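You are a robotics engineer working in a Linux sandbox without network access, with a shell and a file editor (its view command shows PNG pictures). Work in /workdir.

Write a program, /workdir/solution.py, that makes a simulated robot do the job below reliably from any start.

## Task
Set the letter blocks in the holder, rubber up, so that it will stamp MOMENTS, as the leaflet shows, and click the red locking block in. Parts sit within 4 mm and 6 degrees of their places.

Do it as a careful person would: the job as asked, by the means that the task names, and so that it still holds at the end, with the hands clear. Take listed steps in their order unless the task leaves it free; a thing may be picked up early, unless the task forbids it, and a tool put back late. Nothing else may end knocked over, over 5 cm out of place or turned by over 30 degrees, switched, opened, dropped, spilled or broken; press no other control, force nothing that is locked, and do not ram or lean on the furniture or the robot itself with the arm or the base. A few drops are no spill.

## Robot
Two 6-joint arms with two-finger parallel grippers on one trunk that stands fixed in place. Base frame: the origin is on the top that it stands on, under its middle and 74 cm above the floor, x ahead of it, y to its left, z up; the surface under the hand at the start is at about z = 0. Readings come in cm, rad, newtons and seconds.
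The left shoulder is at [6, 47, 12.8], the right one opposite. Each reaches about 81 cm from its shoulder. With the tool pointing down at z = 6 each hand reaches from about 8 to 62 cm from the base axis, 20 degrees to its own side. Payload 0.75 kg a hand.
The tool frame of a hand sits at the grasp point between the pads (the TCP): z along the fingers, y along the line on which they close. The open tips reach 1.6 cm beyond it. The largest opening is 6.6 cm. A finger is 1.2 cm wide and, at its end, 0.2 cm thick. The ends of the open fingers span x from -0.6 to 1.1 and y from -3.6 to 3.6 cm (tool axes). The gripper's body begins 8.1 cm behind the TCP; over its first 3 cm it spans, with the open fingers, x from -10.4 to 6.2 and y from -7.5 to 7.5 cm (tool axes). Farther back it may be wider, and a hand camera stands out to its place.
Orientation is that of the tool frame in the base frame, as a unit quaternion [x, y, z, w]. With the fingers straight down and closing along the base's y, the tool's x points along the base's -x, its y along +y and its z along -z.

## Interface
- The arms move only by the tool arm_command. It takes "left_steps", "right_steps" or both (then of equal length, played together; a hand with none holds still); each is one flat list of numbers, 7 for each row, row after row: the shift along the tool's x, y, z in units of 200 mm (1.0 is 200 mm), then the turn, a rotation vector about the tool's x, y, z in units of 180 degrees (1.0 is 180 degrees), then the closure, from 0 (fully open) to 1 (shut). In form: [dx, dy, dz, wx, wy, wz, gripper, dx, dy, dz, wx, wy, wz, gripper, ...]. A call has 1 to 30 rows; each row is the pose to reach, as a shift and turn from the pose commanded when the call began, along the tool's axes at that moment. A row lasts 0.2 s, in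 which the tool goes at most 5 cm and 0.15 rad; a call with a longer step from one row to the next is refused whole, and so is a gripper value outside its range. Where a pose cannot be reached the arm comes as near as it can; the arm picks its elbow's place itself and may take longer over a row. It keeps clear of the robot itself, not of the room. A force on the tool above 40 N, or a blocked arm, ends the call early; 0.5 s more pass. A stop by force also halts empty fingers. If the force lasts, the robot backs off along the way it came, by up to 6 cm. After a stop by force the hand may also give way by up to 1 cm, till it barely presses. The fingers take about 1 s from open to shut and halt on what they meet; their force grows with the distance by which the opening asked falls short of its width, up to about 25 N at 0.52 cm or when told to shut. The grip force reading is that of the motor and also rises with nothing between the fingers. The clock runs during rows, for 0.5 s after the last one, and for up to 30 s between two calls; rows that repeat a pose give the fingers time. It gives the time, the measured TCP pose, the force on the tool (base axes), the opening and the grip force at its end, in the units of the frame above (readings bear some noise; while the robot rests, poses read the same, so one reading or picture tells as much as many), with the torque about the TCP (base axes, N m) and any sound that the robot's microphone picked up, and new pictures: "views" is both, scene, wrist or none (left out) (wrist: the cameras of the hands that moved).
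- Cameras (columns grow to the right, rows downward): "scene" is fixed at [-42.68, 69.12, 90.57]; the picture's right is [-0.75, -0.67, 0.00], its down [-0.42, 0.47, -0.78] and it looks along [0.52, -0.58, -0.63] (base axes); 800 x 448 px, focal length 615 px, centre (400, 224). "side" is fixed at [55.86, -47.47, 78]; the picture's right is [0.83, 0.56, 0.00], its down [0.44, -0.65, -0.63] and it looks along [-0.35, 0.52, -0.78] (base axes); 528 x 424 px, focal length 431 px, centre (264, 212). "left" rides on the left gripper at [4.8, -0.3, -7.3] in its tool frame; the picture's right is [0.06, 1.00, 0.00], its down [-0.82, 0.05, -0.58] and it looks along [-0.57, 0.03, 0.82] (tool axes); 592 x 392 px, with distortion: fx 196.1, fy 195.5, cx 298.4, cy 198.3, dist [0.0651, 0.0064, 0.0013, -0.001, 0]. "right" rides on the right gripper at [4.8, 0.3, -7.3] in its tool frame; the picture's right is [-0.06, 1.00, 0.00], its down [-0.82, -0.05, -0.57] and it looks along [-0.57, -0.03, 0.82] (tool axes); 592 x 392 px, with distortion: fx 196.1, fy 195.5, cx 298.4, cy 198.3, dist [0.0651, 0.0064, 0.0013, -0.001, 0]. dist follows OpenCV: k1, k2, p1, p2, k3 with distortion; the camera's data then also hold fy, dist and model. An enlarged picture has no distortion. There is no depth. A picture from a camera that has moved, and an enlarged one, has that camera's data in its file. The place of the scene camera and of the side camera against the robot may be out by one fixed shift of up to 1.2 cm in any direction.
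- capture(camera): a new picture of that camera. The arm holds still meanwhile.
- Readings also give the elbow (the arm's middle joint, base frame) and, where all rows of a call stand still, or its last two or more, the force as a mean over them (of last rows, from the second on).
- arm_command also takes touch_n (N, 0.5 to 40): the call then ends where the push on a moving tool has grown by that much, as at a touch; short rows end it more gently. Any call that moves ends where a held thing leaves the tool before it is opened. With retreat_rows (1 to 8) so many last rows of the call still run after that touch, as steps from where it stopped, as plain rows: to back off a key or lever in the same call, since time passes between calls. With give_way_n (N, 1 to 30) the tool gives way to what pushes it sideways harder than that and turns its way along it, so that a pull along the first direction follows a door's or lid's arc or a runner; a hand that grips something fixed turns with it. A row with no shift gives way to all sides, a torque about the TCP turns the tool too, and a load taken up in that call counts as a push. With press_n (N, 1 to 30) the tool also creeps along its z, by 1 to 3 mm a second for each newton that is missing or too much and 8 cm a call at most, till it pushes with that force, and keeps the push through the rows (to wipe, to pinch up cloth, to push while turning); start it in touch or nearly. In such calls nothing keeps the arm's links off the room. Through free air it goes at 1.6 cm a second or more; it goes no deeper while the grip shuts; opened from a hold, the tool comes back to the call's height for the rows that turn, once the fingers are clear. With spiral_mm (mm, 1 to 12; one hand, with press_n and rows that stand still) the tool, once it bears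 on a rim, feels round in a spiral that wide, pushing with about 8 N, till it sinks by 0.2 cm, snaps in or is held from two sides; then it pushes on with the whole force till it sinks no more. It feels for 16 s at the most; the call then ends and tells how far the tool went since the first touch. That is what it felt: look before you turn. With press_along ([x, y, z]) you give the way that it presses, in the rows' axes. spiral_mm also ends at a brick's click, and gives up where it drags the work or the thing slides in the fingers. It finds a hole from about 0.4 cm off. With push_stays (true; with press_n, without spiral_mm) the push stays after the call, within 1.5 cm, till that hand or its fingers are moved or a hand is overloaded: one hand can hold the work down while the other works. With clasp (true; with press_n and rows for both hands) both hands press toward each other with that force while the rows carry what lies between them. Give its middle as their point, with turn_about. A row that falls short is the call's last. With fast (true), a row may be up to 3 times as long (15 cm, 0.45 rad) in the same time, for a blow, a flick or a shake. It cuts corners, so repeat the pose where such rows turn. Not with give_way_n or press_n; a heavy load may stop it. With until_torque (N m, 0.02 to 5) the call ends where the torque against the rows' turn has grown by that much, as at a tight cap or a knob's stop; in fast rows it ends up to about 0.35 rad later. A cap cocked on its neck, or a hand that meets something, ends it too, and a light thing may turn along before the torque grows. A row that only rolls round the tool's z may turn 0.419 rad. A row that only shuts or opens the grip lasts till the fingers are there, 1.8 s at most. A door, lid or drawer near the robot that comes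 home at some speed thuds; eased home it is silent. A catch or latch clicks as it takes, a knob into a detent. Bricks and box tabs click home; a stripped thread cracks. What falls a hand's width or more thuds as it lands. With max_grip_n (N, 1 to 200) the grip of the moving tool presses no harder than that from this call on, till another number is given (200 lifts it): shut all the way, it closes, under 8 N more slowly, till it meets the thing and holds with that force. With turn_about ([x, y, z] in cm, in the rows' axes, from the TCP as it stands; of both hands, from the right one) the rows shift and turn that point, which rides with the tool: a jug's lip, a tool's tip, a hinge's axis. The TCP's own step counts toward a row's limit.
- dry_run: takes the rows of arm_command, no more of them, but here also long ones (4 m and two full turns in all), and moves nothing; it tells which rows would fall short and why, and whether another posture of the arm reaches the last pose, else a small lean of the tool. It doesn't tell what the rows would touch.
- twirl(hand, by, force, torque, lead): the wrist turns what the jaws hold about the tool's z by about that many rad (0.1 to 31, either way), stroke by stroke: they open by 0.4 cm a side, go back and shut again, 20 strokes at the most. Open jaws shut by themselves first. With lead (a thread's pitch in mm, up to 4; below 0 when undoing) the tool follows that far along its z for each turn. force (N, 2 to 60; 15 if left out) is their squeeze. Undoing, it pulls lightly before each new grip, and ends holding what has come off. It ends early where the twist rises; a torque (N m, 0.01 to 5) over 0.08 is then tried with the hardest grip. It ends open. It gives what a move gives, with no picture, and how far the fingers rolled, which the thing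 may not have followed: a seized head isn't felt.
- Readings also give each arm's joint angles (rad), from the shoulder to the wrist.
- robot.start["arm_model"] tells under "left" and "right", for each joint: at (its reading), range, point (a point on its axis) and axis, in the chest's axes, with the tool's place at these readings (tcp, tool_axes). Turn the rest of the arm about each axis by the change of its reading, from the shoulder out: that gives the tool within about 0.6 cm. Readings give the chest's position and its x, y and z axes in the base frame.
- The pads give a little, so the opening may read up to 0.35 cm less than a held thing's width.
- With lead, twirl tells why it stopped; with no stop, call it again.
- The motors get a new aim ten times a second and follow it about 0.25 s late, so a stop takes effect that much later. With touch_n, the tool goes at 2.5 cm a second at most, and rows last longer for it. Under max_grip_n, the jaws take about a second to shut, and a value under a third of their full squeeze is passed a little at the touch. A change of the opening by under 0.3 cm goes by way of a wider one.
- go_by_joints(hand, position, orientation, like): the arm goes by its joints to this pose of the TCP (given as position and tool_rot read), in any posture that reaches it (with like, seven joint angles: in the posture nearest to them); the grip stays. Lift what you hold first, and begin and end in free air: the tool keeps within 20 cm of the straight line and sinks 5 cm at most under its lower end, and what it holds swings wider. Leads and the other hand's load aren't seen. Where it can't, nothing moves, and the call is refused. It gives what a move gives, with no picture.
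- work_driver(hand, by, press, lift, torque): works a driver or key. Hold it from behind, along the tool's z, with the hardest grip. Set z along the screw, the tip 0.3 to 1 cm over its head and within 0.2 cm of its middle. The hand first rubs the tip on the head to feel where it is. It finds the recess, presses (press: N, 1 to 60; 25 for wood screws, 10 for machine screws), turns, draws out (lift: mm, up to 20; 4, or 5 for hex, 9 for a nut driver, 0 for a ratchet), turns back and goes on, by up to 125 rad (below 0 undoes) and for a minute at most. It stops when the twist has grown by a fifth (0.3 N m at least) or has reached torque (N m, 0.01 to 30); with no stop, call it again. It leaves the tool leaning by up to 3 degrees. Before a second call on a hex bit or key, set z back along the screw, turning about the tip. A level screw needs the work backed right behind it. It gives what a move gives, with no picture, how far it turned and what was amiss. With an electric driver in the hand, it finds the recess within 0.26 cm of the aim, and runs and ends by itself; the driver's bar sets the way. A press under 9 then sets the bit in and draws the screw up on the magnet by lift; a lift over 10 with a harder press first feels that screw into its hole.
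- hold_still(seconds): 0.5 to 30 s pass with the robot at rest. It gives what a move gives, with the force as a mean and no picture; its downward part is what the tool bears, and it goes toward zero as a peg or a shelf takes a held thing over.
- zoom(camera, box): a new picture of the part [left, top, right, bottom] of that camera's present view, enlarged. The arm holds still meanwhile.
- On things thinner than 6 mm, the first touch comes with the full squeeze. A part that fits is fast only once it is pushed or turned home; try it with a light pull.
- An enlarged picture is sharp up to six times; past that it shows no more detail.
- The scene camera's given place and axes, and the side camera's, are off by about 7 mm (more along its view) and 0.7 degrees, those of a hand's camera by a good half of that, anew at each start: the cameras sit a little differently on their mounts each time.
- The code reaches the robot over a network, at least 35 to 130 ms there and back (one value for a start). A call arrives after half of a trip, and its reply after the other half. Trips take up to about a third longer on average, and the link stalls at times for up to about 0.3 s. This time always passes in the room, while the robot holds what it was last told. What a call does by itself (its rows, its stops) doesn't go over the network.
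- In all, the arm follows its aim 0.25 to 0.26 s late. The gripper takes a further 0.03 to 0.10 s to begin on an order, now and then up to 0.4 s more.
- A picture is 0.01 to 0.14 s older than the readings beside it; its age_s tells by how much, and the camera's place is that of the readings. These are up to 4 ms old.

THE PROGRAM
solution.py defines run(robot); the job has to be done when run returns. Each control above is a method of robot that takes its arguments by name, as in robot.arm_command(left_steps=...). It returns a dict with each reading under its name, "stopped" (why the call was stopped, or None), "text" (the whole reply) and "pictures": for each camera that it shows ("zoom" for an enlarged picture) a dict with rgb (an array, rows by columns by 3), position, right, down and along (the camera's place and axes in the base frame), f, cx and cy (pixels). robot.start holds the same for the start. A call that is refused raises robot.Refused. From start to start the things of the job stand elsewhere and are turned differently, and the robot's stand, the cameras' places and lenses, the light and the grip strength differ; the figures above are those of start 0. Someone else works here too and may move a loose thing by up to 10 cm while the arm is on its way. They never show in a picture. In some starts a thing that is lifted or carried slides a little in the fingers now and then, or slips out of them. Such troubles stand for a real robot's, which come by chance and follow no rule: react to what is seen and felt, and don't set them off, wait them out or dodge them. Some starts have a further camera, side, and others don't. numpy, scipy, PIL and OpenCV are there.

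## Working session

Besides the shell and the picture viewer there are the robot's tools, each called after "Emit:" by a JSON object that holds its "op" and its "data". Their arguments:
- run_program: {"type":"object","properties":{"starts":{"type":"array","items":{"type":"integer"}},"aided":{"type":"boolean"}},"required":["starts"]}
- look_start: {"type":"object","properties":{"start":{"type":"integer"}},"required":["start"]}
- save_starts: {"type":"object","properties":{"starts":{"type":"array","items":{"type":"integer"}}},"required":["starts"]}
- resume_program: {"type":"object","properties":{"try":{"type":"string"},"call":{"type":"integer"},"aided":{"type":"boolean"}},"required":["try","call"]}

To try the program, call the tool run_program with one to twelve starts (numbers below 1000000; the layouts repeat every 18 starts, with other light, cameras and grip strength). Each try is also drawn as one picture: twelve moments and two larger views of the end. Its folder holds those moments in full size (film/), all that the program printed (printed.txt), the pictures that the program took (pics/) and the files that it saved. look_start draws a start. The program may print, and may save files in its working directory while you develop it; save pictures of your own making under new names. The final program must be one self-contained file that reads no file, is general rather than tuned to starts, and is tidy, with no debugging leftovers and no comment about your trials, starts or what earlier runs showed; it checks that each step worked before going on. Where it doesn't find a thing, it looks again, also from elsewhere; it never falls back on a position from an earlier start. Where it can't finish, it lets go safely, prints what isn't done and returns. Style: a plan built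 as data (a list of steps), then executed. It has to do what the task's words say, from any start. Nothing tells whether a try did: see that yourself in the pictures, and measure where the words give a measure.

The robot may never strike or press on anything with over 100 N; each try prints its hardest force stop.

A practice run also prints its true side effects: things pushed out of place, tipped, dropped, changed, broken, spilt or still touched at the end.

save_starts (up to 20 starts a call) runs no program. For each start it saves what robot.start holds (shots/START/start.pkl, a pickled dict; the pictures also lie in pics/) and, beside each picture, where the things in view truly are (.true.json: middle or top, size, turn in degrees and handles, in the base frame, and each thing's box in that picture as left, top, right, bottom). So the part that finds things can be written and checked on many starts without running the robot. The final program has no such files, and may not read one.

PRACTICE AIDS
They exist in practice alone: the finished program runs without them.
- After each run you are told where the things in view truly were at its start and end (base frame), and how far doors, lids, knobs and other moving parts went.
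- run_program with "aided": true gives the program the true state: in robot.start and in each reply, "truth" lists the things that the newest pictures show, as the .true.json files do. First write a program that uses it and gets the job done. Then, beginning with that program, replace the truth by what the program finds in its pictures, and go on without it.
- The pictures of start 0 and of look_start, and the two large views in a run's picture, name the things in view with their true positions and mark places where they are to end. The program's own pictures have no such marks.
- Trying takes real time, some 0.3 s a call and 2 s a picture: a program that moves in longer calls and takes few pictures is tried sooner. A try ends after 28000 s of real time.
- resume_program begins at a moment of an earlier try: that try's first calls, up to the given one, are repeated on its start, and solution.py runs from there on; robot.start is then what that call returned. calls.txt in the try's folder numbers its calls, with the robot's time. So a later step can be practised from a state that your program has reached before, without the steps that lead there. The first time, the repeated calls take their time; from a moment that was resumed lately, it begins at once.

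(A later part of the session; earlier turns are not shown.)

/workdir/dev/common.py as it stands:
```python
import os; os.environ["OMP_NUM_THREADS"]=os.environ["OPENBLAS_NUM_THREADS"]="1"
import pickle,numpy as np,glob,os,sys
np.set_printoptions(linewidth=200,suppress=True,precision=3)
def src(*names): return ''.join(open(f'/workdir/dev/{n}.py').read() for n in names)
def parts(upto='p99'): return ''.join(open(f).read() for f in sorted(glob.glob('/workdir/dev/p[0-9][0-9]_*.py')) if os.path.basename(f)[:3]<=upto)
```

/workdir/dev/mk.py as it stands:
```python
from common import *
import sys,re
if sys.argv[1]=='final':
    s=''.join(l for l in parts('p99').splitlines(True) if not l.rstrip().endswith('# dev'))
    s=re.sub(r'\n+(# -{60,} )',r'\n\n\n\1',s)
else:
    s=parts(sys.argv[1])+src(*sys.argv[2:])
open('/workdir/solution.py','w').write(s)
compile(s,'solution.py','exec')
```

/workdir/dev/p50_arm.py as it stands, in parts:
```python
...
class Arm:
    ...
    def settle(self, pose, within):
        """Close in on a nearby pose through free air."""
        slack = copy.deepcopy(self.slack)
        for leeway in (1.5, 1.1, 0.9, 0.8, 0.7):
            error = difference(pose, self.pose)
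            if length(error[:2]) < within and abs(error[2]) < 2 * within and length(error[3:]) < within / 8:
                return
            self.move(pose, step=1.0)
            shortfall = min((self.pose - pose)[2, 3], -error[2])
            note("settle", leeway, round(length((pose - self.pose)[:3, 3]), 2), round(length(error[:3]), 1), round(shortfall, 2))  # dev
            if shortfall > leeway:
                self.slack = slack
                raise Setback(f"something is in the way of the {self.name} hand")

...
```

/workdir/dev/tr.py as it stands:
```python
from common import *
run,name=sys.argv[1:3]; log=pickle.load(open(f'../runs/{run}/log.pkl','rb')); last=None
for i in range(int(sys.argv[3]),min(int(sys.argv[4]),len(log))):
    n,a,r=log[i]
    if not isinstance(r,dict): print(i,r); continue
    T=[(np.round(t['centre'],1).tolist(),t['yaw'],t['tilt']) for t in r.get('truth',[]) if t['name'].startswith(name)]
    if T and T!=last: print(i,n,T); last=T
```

```bash
cd /workdir/dev; grep -h "withdraw" ../runs/056*/notes.txt; grep -v settle ../runs/056_start2067/notes.txt | awk -F'[][]' '$2>440 && $2<548' | grep -v "seated\|holder\|follow" | cut -c1-210; timeout 100 python tr.py 056_start2067 red 440 540 | cut -c1-100 | awk 'NR%2==1'; python - <<'E'
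import glob,numpy as np
R=[]
for f in glob.glob('../runs/056*/notes.txt'):
    for l in open(f):
        w=l.split()
        if len(w)>5 and w[1]=='settle': R.append([*map(float,w[2:6])])
A=np.array(R)
for lw in (1.5,1.1,.9,.8,0.7):
    m=A[:,0]==lw; print(lw,m.sum(),np.percentile(A[m,3],[50,90,99,100]).round(2))
E
```

```text
[243] withdraw 3 False
[186] withdraw 3 False
[442] took 1.85 [ 0.06 -0.14 -0.01]
[447] grip 0.73 0.58 [-0.24 -0.    0.37  0.28 -0.4  -0.3 ]
[454] examine red left [ 9.1 26.3  1.9] [(red, 0.72, 0.67, 0, [0, -1, 0]), (red, 0.72, 0.67, 0, [0, -1, 0]), (red, 0.72, 0.67, 0, [0, 1, 0])]
[454] marks 0.31 0.43
[456] examine red left [ 8.8 26.1  1.8] [(red, 0.86, 0.78, 1, [0, 1, 0]), (red, 0.86, 0.78, 1, [0, -1, 0]), (red, 0.86, 0.78, 1, [0, 1, 0])]
[456] marks 0.59 0.53
[459] examine red left [ 9.1 26.   1.9] [(red, 0.79, 0.7, 0, [0, 1, 0]), (red, 0.79, 0.7, 0, [0, -1, 0]), (red, 0.79, 0.69, 1, [0, -1, 0])]
[459] marks 0.64 2.59
[459] way red left 0.4 0 [18.7 19.9]
[468] took 1.88 [-0.01 -0.14  0.1 ]
[473] grip 0.78 0.57 [-0.06  0.01  0.11 -1.07 -1.03 -0.96]
[481] examine red left [18.7 19.9  1.9] [(red, 0.7, 0.81, 1, [0, -1, 0]), (red, 0.7, 0.81, 1, [0, 1, 0]), (red, 0.7, 0.73, 3, [0, 1, 0])]
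[481] marks 0.33 4.52
[481] way red left 1.1 36 [23.7 19.9]
[492] took 1.88 [ 0.12 -0.01  0.13]
[497] grip 0.66 0.67 [ 0.03 -0.01  0.21 -0.01  1.19 -0.02]
[505] examine red left [23.7 19.8  1.9] [(red, 0.81, 0.76, 1, [0, 0, -1]), (red, 0.81, 0.76, 1, [0, 0, 1]), (red, 0.81, 0.76, 1, [0, 0, -1])]
[505] marks 0.9 3.52
[505] PRINT click the red locking block in: red did not come to lie as it should
[529] survey [0.81 0.85 0.84 0.76 0.87 0.75 0.83 0.79 0.65 0.72] [14.77 -1.13 -1.58] A:1.56[25  3] red:0.59[24 20] R:0.46[ 19 -21] R:0.37[-3 -4] R:0.31[-1  5] R:0.29[17 48] R:0.29[17 44]
[538] examine red left [23.8 20.3  1.9] [(red, 0.76, 0.73, 0, [0, 0, 1]), (red, 0.76, 0.73, 0, [0, 0, 1]), (red, 0.76, 0.73, 0, [0, 0, -1])]
[538] marks 0.9 4.69
[538] way red left 0.0 0 None
[547] took 2.87 [ 0.03 -0.05 -0.02]
440 arm_command [([23.6, 16.5, 1.9], -176.0, 180)]
444 arm_command [([23.5, 21.2, 7.1], -177.0, 180)]
446 arm_command [([8.9, 25.6, 4.6], 135.0, 96)]
449 arm_command [([8.9, 25.5, 2.2], 135.0, 96)]
470 arm_command [([9.5, 26.0, 8.3], 135.0, 90)]
472 arm_command [([19.5, 19.7, 4.8], 91.0, 82)]
476 arm_command [([19.5, 19.9, 2.2], 91.0, 82)]
492 arm_command [([19.8, 19.9, 2.1], 91.0, 90)]
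495 arm_command [([24.3, 24.9, 7.4], 1.0, 15)]
498 arm_command [([24.0, 20.2, 2.7], 1.0, 15)]
500 arm_command [([24.2, 20.1, 2.1], 0.0, 14)]
1.5 393 [-0.03  0.11  0.23  0.43]
1.1 182 [-0.1   0.03  0.23  0.3 ]
0.9 85 [-0.09  0.04  0.13  0.23]
0.8 52 [-0.09  0.03  0.06  0.07]
0.7 33 [-0.06  0.04  0.1   0.1 ]
```

```bash
cd /workdir/dev; grep -v settle ../runs/056_start2067/notes.txt | awk -F'[][]' '$2>355 && $2<442' | grep -v "seated\|holder" | cut -c1-190; timeout 100 python tr.py 056_start2067 red 355 441 | cut -c1-100; cat p48_ident.py | sed -n '/^def read_marks/,$p'
```

```text
[368] examine red left [ 3.5 12.2  1.4] [(red, 0.98, 0.84, 1, [-1, 0, 0]), (red, 0.98, 0.84, 1, [-1, 0, 0]), (red, 0.98, 0.84, 1, [1, 0, 0])]
[368] marks 0.36 0.17
[371] examine red left [ 2.7 12.5  0.7] [(red, 1.02, 0.72, 1, [1, 0, 0]), (red, 1.02, 0.72, 1, [-1, 0, 0]), (red, 1.02, 0.72, 4, [1, 0, 0])]
[371] marks 0.57 4.16
[371] way red left 0.5 18 [23.8 22.9]
[374] follow 1.02 0.86 [-1.19 -0.21 -0.04] [1.4 1.8 1.5]
[377] follow 1.03 0.82 [0.19 0.02 0.11] [ 1.1 -2.3  0.1]
[379] follow 1.04 0.83 [ 0.03 -0.    0.04] [ 0.1  0.3 -0.3]
[380] took 2.86 [-0.09 -0.1   0.12]
[386] grip 0.97 0.69 [ 0.07  0.    0.37 -0.3  -2.74 -0.37]
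[393] examine red left [23.8 22.9  1.9] [(red, 0.91, 0.81, 1, [-1, 0, 0]), (red, 0.91, 0.81, 1, [1, 0, 0]), (red, 0.9, 0.8, 0, [-1, 0, 0])]
[393] marks 0.31 0.52
[395] examine red left [23.7 22.7  1.4] [(red, 0.96, 0.76, 1, [-1, 0, 0]), (red, 0.96, 0.76, 1, [1, 0, 0]), (red, 0.96, 0.75, 1, [1, 0, 0])]
[395] marks 0.6 0.24
[398] examine red left [24.  22.8  1.4] [(red, 0.96, 0.76, 1, [-1, 0, 0]), (red, 0.96, 0.76, 1, [1, 0, 0]), (red, 0.96, 0.76, 1, [-1, 0, 0])]
[398] marks 0.63 1.41
[400] examine red left [23.1 21.8  1.5] [(red, 0.9, 0.75, 1, [1, 0, 0]), (red, 0.9, 0.74, 1, [-1, 0, 0]), (red, 0.91, 0.73, 2, [1, 0, 0])]
[400] marks 0.05 1.73
[403] examine red left [23.1 22.6  1.7] [(red, 0.9, 0.74, 1, [1, 0, 0]), (red, 0.9, 0.74, 1, [-1, 0, 0]), (red, 0.9, 0.74, 1, [1, 0, 0])]
[403] marks 0.13 0.34
[403] way red left 3.4 36 [23.7 16.9]
[405] follow 0.86 0.73 [-0.55  0.29  0.24] [ 2.4 -1.4  0.5]
[407] follow 0.86 0.67 [ 0.07 -0.03 -0.02] [-0.8  1.   0.3]
[410] follow 0.92 0.86 [0.01 0.02 0.02] [ 1.3 -1.  -0.1]
[412] took 2.91 [-0.01 -0.06  0.05]
[417] grip 0.87 0.51 [-0.05  0.01  0.54  0.06 18.24 -0.76]
[424] examine red left [24.1 16.9  1.9] [(red, 0.7, 0.66, 0, [0, 0, -1]), (red, 0.7, 0.66, 0, [0, 0, -1]), (red, 0.7, 0.65, 0, [0, 0, 1])]
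[424] marks 0.91 0.15
[426] examine red left [23.3 17.   1.7] [(red, 0.94, 0.8, 3, [0, 0, -1]), (red, 0.94, 0.8, 3, [0, 0, 1]), (red, 0.95, 0.78, 0, [0, 0, 1])]
[426] marks 0.74 0.22
[428] examine red left [23.6 16.8  1.7] [(red, 0.79, 0.83, 1, [0, 0, 1]), (red, 0.79, 0.83, 1, [0, 0, -1]), (red, 0.79, 0.83, 1, [0, 0, -1])]
[428] marks 0.7 0.09
[430] examine red left [23.  16.1  1.7] [(red, 0.98, 0.81, 2, [0, 0, -1]), (red, 0.98, 0.81, 2, [0, 0, 1]), (red, 0.97, 0.61, 0, [-1, 0, 0])]
[430] marks 0.66 0.1
[433] examine red left [22.5 16.6  1.9] [(red, 0.78, 0.78, 1, [0, 0, 1]), (red, 0.78, 0.78, 1, [0, 0, -1]), (red, 0.78, 0.78, 1, [0, 0, 1])]
[433] marks 0.71 0.13
[433] way red left 0.9 42 [ 8.8 26. ]
[436] follow 0.75 0.77 [-0.05 -0.41 -0.38] [-2.3  0.5  0.6]
[439] follow 0.72 0.67 [0.05 0.07 0.01] [2.2 0.  0.2]
[441] follow 0.72 0.68 [0.   0.05 0.09] [ 0.1  0.1 -0. ]
355 arm_command [([3.5, 12.2, 1.0], -151.0, 90)]
380 arm_command [([3.4, 12.3, 1.0], 93.0, 90)]
382 arm_command [([5.2, 13.2, 7.8], -139.0, 90)]
383 arm_command [([20.9, 20.4, 8.0], -52.0, 90)]
384 arm_command [([22.2, 20.8, 7.9], -134.0, 88)]
385 arm_command [([24.0, 22.5, 3.9], -137.0, 87)]
387 arm_command [([23.9, 22.5, 2.5], -133.0, 87)]
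388 arm_command [([23.9, 22.3, 1.8], -134.0, 88)]
389 arm_command [([24.0, 22.3, 1.6], -137.0, 90)]
412 arm_command [([23.9, 22.4, 1.6], 70.0, 90)]
413 dry_run [([23.9, 22.4, 1.6], 69.0, 90)]
414 arm_command [([20.9, 19.2, 7.0], -53.0, 90)]
415 arm_command [([19.1, 16.5, 7.1], 180.0, 172)]
416 arm_command [([24.1, 16.4, 4.4], 180.0, 172)]
418 arm_command [([23.8, 16.5, 3.4], 180.0, 172)]
419 arm_command [([23.8, 16.6, 2.2], 180.0, 172)]
420 arm_command [([23.6, 16.5, 1.9], -176.0, 180)]
def read_marks(picture, fits, plain):
    """The fit that best suits the faces known to be plain, whose normals it adds to, and whether its mark is in view."""
    if fits[0].kind.name == "red":
        fits = [replace(fit, pose=fit.pose @ twin) for fit in fits[:1] for twin in (np.eye(4), OVERTURN)]
        fits.sort(key=lambda fit: -facing(picture, fit.pose, fit.pose[:3, 2]))
    best = fits[0]
    note("marks", round(facing(picture, best.pose, best.pose[:3, 2]), 2), round(rib_strength(picture, best.pose), 2)) if best.kind.name == "red" else None  # dev
    if facing(picture, best.pose, best.pose[:3, 2]) > 0.3 and (best.kind.letter or rib_strength(picture, best.pose) > 1.5):
        return best, True
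    plain += [face for face in FACES @ best.pose[:3, :3].T if facing(picture, best.pose, face) > 0.35]
    return next((fit for fit in fits if all(fit.pose[:3, 2] @ face < 0.7 for face in plain)), best), False
```

```bash
cd /workdir/dev; sed -i 's/for leeway in (1.5, 1.1, 0.9, 0.8, 0.7):/for leeway in (1.5, 0.9, 0.7, 0.6, 0.6):/' p50_arm.py; python mk.py final; cp ../solution.py final_e.py; cat drop.py; python mk.py p99 rec drop
```

```text
class Dropper:
    """Practice only: opens the fingers at random moments of a carry."""
    def __init__(self, robot):
        self._robot, self.start, self.Refused = robot, robot.start, robot.Refused
        self.rng = np.random.default_rng(int(abs(robot.start["left_position"][0] * 1000 + robot.start["right_position"][1] * 77777)) + DROP_SEED)
        self.hold, self.left, self.count = {"left": False, "right": False}, None, 0

    def __getattr__(self, name):
        return getattr(self._robot, name)

    def arm_command(self, **arguments):
        (key, steps), = arguments.items()
        hand, rows = key.split("_")[0], np.reshape(steps, (-1, 7))
        if self.hold[hand] and rows[0, 6] == 1 and self.left is not None:
            if self.left < len(rows):
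                part = rows[:self.left + 1].copy()
                more = np.repeat(rows[self.left:self.left + 1], 3, axis=0)
                more[:, 6] = 0.35
                reply = self._robot.arm_command(**{key: np.vstack([part, more])[-30:].ravel().tolist()} if len(part) < 28 else {key: part.ravel().tolist()})
                if len(part) >= 28:
                    reply = self._robot.arm_command(**{key: [0, 0, 0, 0, 0, 0, 0.35] * 3})
                reply = dict(self._robot.arm_command(**{key: [0, 0, 0, 0, 0, 0, 0.35] * 2}))
                reply[hand + "_finger_gap"] = 0.1
                reply["stopped"] = reply["text"] = "DROP: the held thing left the tool"
                self.hold[hand], self.left = False, None
                self.count += 1
                return reply
            self.left -= len(rows)
        reply = self._robot.arm_command(**arguments)
        now = rows[-1, 6] == 1 and reply[hand + "_finger_gap"] > 1.4
        if now and not self.hold[hand]:
            self.left = int(self.rng.integers(20, 62)) if self.rng.random() < DROP_CHANCE and self.count < DROP_MOST else None
        self.hold[hand] = now
        return reply


DROP_SEED, DROP_CHANCE, DROP_MOST = 1, 0.5, 6
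recorded_run = run


def run(robot):
    recorded_run(Dropper(robot))
```

Emit:
{"op": "run_program", "data": {"starts": [2072,2073,2074,2076], "aided": true}}

```text
start 2072: the program ran to its end; ended at 1666 s after 885 calls; force stops 0; side effects: none; picture: runs/057_start2072/film.png
truly, at the start (base frame, cm): pink letter block middle [33.1, -34.8, 1.7], turned 167.0 degrees; yellow letter block middle [35.5, 25.2, 2.0], turned -73.0 degrees; pink letter block middle [29.9, 23.8, 2.0], turned -60.0 degrees; green letter block middle [33.4, -15.7, 2.0], turned -93.0 degrees; blue letter block middle [25.1, 18.3, 2.0], turned 39.0 degrees; orange letter block middle [44.3, 9.1, 1.8], turned 75.0 degrees; white letter block middle [19.7, -13.1, 2.0], turned 14.0 degrees; red locking block middle [14.0, -1.0, 1.3], turned -12.0 degrees; purple letter block middle [36.0, 2.5, 2.0], turned -95.0 degrees; blue project board middle [30.0, -1.0, 0.7], turned -90.0 degrees; letter stamp holder middle [25.5, -1.0, 1.8], turned -90.0 degrees; grey letter block middle [30.0, -21.0, 2.0], turned -78.0 degrees; title stamp leaflet middle [58.0, -1.0, 13.3], turned -90.0 degrees
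truly, at the end (base frame, cm): pink letter block middle [25.3, -9.6, 3.2], turned -90.0 degrees; yellow letter block middle [25.4, -6.7, 3.2], turned -90.0 degrees; pink letter block middle [25.4, -3.8, 3.2], turned -90.0 degrees; green letter block middle [25.4, -1.1, 3.2], turned -91.0 degrees; blue letter block middle [25.4, 1.4, 3.2], turned 90.0 degrees; orange letter block middle [25.4, 4.1, 3.2], turned -90.0 degrees; white letter block middle [25.4, 6.3, 3.2], turned -90.0 degrees; red locking block middle [25.4, 8.3, 3.1], turned -90.0 degrees; grey letter block middle [30.0, -21.0, 2.0], turned -78.0 degrees; folded cream baby top middle [40.2, 73.6, 3.4], turned -89.0 degrees; folded blue baby top middle [40.4, 73.8, 1.4], turned -91.0 degrees; cream keepsake tray middle [40.2, 74.0, 1.3], turned -90.0 degrees; green twine spool middle [61.5, 54.0, 2.5], turned 90.0 degrees; pink twine spool middle [62.5, -55.0, 2.5], turned 90.0 degrees
[72] set O in slot 2: the left arm was stopped: DROP: the held thing left the tool
[185] set O in slot 2: the right arm was stopped: DROP: the held thing left the tool
[279] set O in slot 2: the right arm was stopped: DROP: the held thing left the tool
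[344] set O in slot 2: the right arm was stopped: DROP: the held thing left the tool
[413] set O in slot 2: the right arm was stopped: DROP: the held thing left the tool
[501] set O in slot 2: the right arm was stopped: DROP: the held thing left the tool
[671] set N in slot 5: N is no longer where it was
[879] Done: the row stamps MOMENTS and is locked.
sounds: 865:snap

start 2073: the program ran to its end; ended at 1651 s after 923 calls; force stops 0; side effects: none; picture: runs/057_start2073/film.png
truly, at the start (base frame, cm): pink letter block middle [18.2, -6.3, 2.0], turned -47.0 degrees; yellow letter block middle [10.7, 27.8, 1.4], turned -21.0 degrees; pink letter block middle [28.9, 27.6, 1.7], turned -44.0 degrees; green letter block middle [42.7, -21.0, 2.0], turned 61.0 degrees; blue letter block middle [15.1, 6.2, 1.7], turned -91.0 degrees; orange letter block middle [27.9, 9.9, 2.0], turned -106.0 degrees; white letter block middle [41.7, 11.9, 2.0], turned 167.0 degrees; red locking block middle [41.2, -1.6, 1.9], turned 116.0 degrees; purple letter block middle [36.0, -2.5, 2.0], turned -95.0 degrees; letter stamp holder middle [25.5, -6.0, 1.8], turned -90.0 degrees; blue project board middle [30.0, -6.0, 0.7], turned -90.0 degrees; grey letter block middle [30.0, -26.0, 2.0], turned -78.0 degrees; title stamp leaflet middle [58.2, -5.2, 13.3], turned -89.0 degrees
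truly, at the end (base frame, cm): pink letter block middle [25.4, -14.7, 3.2], turned -90.0 degrees; yellow letter block middle [25.4, -11.8, 3.2], turned 90.0 degrees; pink letter block middle [25.4, -8.9, 3.2], turned -90.0 degrees; green letter block middle [25.4, -6.3, 3.2], turned -90.0 degrees; blue letter block middle [25.4, -3.9, 3.2], turned 90.0 degrees; orange letter block middle [25.4, -1.5, 3.2], turned -91.0 degrees; white letter block middle [25.4, 0.7, 3.2], turned -90.0 degrees; red locking block middle [25.4, 3.1, 3.1], turned 90.0 degrees; grey letter block middle [30.0, -26.0, 2.0], turned -78.0 degrees; folded cream baby top middle [40.2, 68.6, 3.4], turned -89.0 degrees; folded blue baby top middle [40.4, 68.8, 1.4], turned -91.0 degrees; cream keepsake tray middle [40.2, 69.0, 1.3], turned -90.0 degrees; green twine spool middle [61.5, 49.0, 2.5], turned 90.0 degrees; letter stamp holder middle [25.4, -6.1, 1.8], turned -90.0 degrees; pink twine spool middle [62.5, -60.0, 2.5], turned 90.0 degrees; blue project board middle [30.0, -6.0, 0.7], turned -90.0 degrees
[101] set M in slot 3: the left arm was stopped: DROP: the held thing left the tool
[165] set M in slot 3: the right arm was stopped: stopped in row 9 (right hand): the held thing left the tool; the commanded pose is now the measured one
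[234] set M in slot 3: the right arm was stopped: DROP: the held thing left the tool
[402] set T in slot 6: the left arm was stopped: DROP: the held thing left the tool
[478] set T in slot 6: the right arm was stopped: DROP: the held thing left the tool
[565] set T in slot 6: the right arm was stopped: DROP: the held thing left the tool
[631] set T in slot 6: the right arm was stopped: DROP: the held thing left the tool
[783] set S in slot 7: the left arm was stopped: stopped in row 7 (left hand): the held thing left the tool; the commanded pose is now the measured one
[917] Done: the row stamps MOMENTS and is locked.
sounds: 904:snap

start 2074: the program ran to its end; ended at 1369 s after 754 calls; force stops 0; side effects: none; picture: runs/057_start2074/film.png
truly, at the start (base frame, cm): pink letter block middle [46.2, -11.6, 2.0], turned 106.0 degrees; yellow letter block middle [48.1, 1.2, 2.0], turned 162.0 degrees; pink letter block middle [20.6, 21.1, 1.8], turned -12.0 degrees; green letter block middle [47.6, -22.0, 2.0], turned -52.0 degrees; blue letter block middle [45.8, 19.8, 2.0], turned -80.0 degrees; orange letter block middle [46.1, 14.6, 2.0], turned 64.0 degrees; white letter block middle [15.9, -0.5, 1.4], turned 23.0 degrees; red locking block middle [35.7, 28.2, 1.0], turned -67.0 degrees; letter stamp holder middle [30.5, -6.0, 1.8], turned -90.0 degrees; blue project board middle [35.0, -6.0, 0.7], turned -90.0 degrees; purple letter block middle [41.0, -2.5, 2.0], turned -95.0 degrees; grey letter block middle [35.0, -26.0, 2.0], turned -78.0 degrees; title stamp leaflet middle [63.4, -7.4, 13.3], turned -91.0 degrees
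truly, at the end (base frame, cm): pink letter block middle [30.4, -14.6, 3.2], turned -90.0 degrees; yellow letter block middle [30.4, -11.7, 3.2], turned 90.0 degrees; pink letter block middle [30.3, -8.8, 3.2], turned -90.0 degrees; green letter block middle [30.4, -6.0, 3.2], turned -90.0 degrees; blue letter block middle [30.4, -3.6, 3.2], turned -90.0 degrees; orange letter block middle [30.4, -1.2, 3.2], turned -90.0 degrees; white letter block middle [30.4, 1.0, 3.2], turned -90.0 degrees; red locking block middle [30.4, 3.3, 3.1], turned 90.0 degrees; grey letter block middle [35.0, -26.0, 2.0], turned -78.0 degrees; folded cream baby top middle [45.3, 68.6, 3.4], turned -89.0 degrees; folded blue baby top middle [45.4, 68.8, 1.4], turned -91.0 degrees; cream keepsake tray middle [45.2, 69.0, 1.3], turned -90.0 degrees; letter stamp holder middle [30.4, -5.9, 1.8], turned -90.0 degrees; green twine spool middle [66.5, 49.0, 2.5], turned 90.0 degrees; blue project board middle [35.0, -6.0, 0.7], turned -90.0 degrees
[115] set M in slot 3: the left arm was stopped: DROP: the held thing left the tool
[158] set M in slot 3: the right arm was stopped: DROP: the held thing left the tool
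[275] set E in slot 4: the right arm was stopped: DROP: the held thing left the tool
[323] set E in slot 4: the right arm was stopped: DROP: the held thing left the tool
[444] set N in slot 5: the left arm was stopped: DROP: the held thing left the tool
[513] set N in slot 5: the right arm was stopped: DROP: the held thing left the tool
[748] Done: the row stamps MOMENTS and is locked.
sounds: 733:snap

start 2076: the program ran to its end; ended at 1655 s after 904 calls; force stops 0; side effects: none; picture: runs/057_start2076/film.png
truly, at the start (base frame, cm): pink letter block middle [6.8, -6.7, 2.0], turned -8.0 degrees; yellow letter block middle [5.7, 7.0, 1.9], turned 138.0 degrees; pink letter block middle [34.6, 11.7, 1.8], turned 45.0 degrees; green letter block middle [31.1, -20.1, 2.0], turned -48.0 degrees; blue letter block middle [2.8, -19.9, 1.4], turned -151.0 degrees; orange letter block middle [29.0, -28.2, 2.0], turned 176.0 degrees; white letter block middle [19.2, -20.4, 2.0], turned 164.0 degrees; red locking block middle [29.9, -8.8, 1.9], turned -18.0 degrees; green twine spool middle [51.5, 49.0, 2.5], turned 90.0 degrees; folded cream baby top middle [30.3, 68.6, 3.4], turned -89.0 degrees; folded blue baby top middle [30.4, 68.8, 1.4], turned -91.0 degrees; cream keepsake tray middle [30.2, 69.0, 1.3], turned -90.0 degrees; grey letter block middle [20.0, -26.0, 2.0], turned -78.0 degrees; title stamp leaflet middle [48.2, -4.5, 13.3], turned -90.0 degrees; blue project board middle [20.0, -6.0, 0.7], turned -90.0 degrees; letter stamp holder middle [15.5, -6.0, 1.8], turned -90.0 degrees
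truly, at the end (base frame, cm): pink letter block middle [15.4, -14.8, 3.2], turned -90.0 degrees; yellow letter block middle [15.5, -11.9, 3.2], turned 90.0 degrees; pink letter block middle [15.5, -9.0, 3.2], turned -90.0 degrees; green letter block middle [15.4, -6.3, 3.2], turned -90.0 degrees; blue letter block middle [15.4, -4.0, 3.2], turned 90.0 degrees; orange letter block middle [15.4, -1.5, 3.2], turned -90.0 degrees; white letter block middle [15.5, 0.7, 3.2], turned -90.0 degrees; red locking block middle [15.4, 3.0, 3.1], turned 89.0 degrees; grey letter block middle [20.0, -26.1, 2.0], turned -78.0 degrees; folded cream baby top middle [30.3, 68.6, 3.4], turned -89.0 degrees; green twine spool middle [51.5, 49.0, 2.5], turned 90.0 degrees; folded blue baby top middle [30.4, 68.8, 1.4], turned -91.0 degrees; cream keepsake tray middle [30.2, 69.0, 1.3], turned -90.0 degrees; pink twine spool middle [52.5, -60.0, 2.5], turned 90.0 degrees; blue project board middle [20.0, -6.1, 0.7], turned -90.0 degrees; letter stamp holder middle [15.4, -6.1, 1.8], turned -90.0 degrees
[110] set O in slot 2: the right arm was stopped: DROP: the held thing left the tool
[179] set O in slot 2: the right arm was stopped: DROP: the held thing left the tool
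[263] set O in slot 2: the right arm was stopped: DROP: the held thing left the tool
[323] set O in slot 2: the right arm was stopped: DROP: the held thing left the tool
[381] set O in slot 2: O is no longer where it was
[444] set O in slot 2: the right arm was stopped: DROP: the held thing left the tool
[538] set O in slot 2: the right arm was stopped: DROP: the held thing left the tool
[764] set S in slot 7: the right arm was stopped: stopped in row 8 (right hand): the held thing left the tool; the commanded pose is now the measured one
[898] Done: the row stamps MOMENTS and is locked.
sounds: 885:snap
```

```bash
cd /workdir/dev; python mk.py final; cmp ../solution.py final_e.py && echo same as final_e; wc -l ../solution.py; grep -n "note(\|# dev\|open(\|truth\|pickle" ../solution.py; awk 'length>135' ../solution.py | wc -l; head -16 ../solution.py; python - <<'E'
import ast,re
s=open('/workdir/solution.py').read(); t=ast.parse(s)
names=[n.name for n in ast.walk(t) if isinstance(n,(ast.FunctionDef,ast.ClassDef))]
names+=[x.id for n in t.body if isinstance(n,ast.Assign) for tg in n.targets for x in ast.walk(tg) if isinstance(x,ast.Name)]
print('unused:',[n for n in names if len(re.findall(r'\b'+n+r'\b',s))<2])
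E
```

```text
same as final_e
1857 ../solution.py
0
"""Set the letter blocks of the title stamp in their holder and click the red locking block in.

Lengths are in cm and angles in rad. A pose is a 4 x 4 matrix in the base frame unless named otherwise.
"""
import copy
import itertools
import math
from dataclasses import dataclass, field, replace

import cv2
import numpy as np
from scipy.spatial.transform import Rotation


# ---------------------------------------------------------------- poses

unused: ['run']
```

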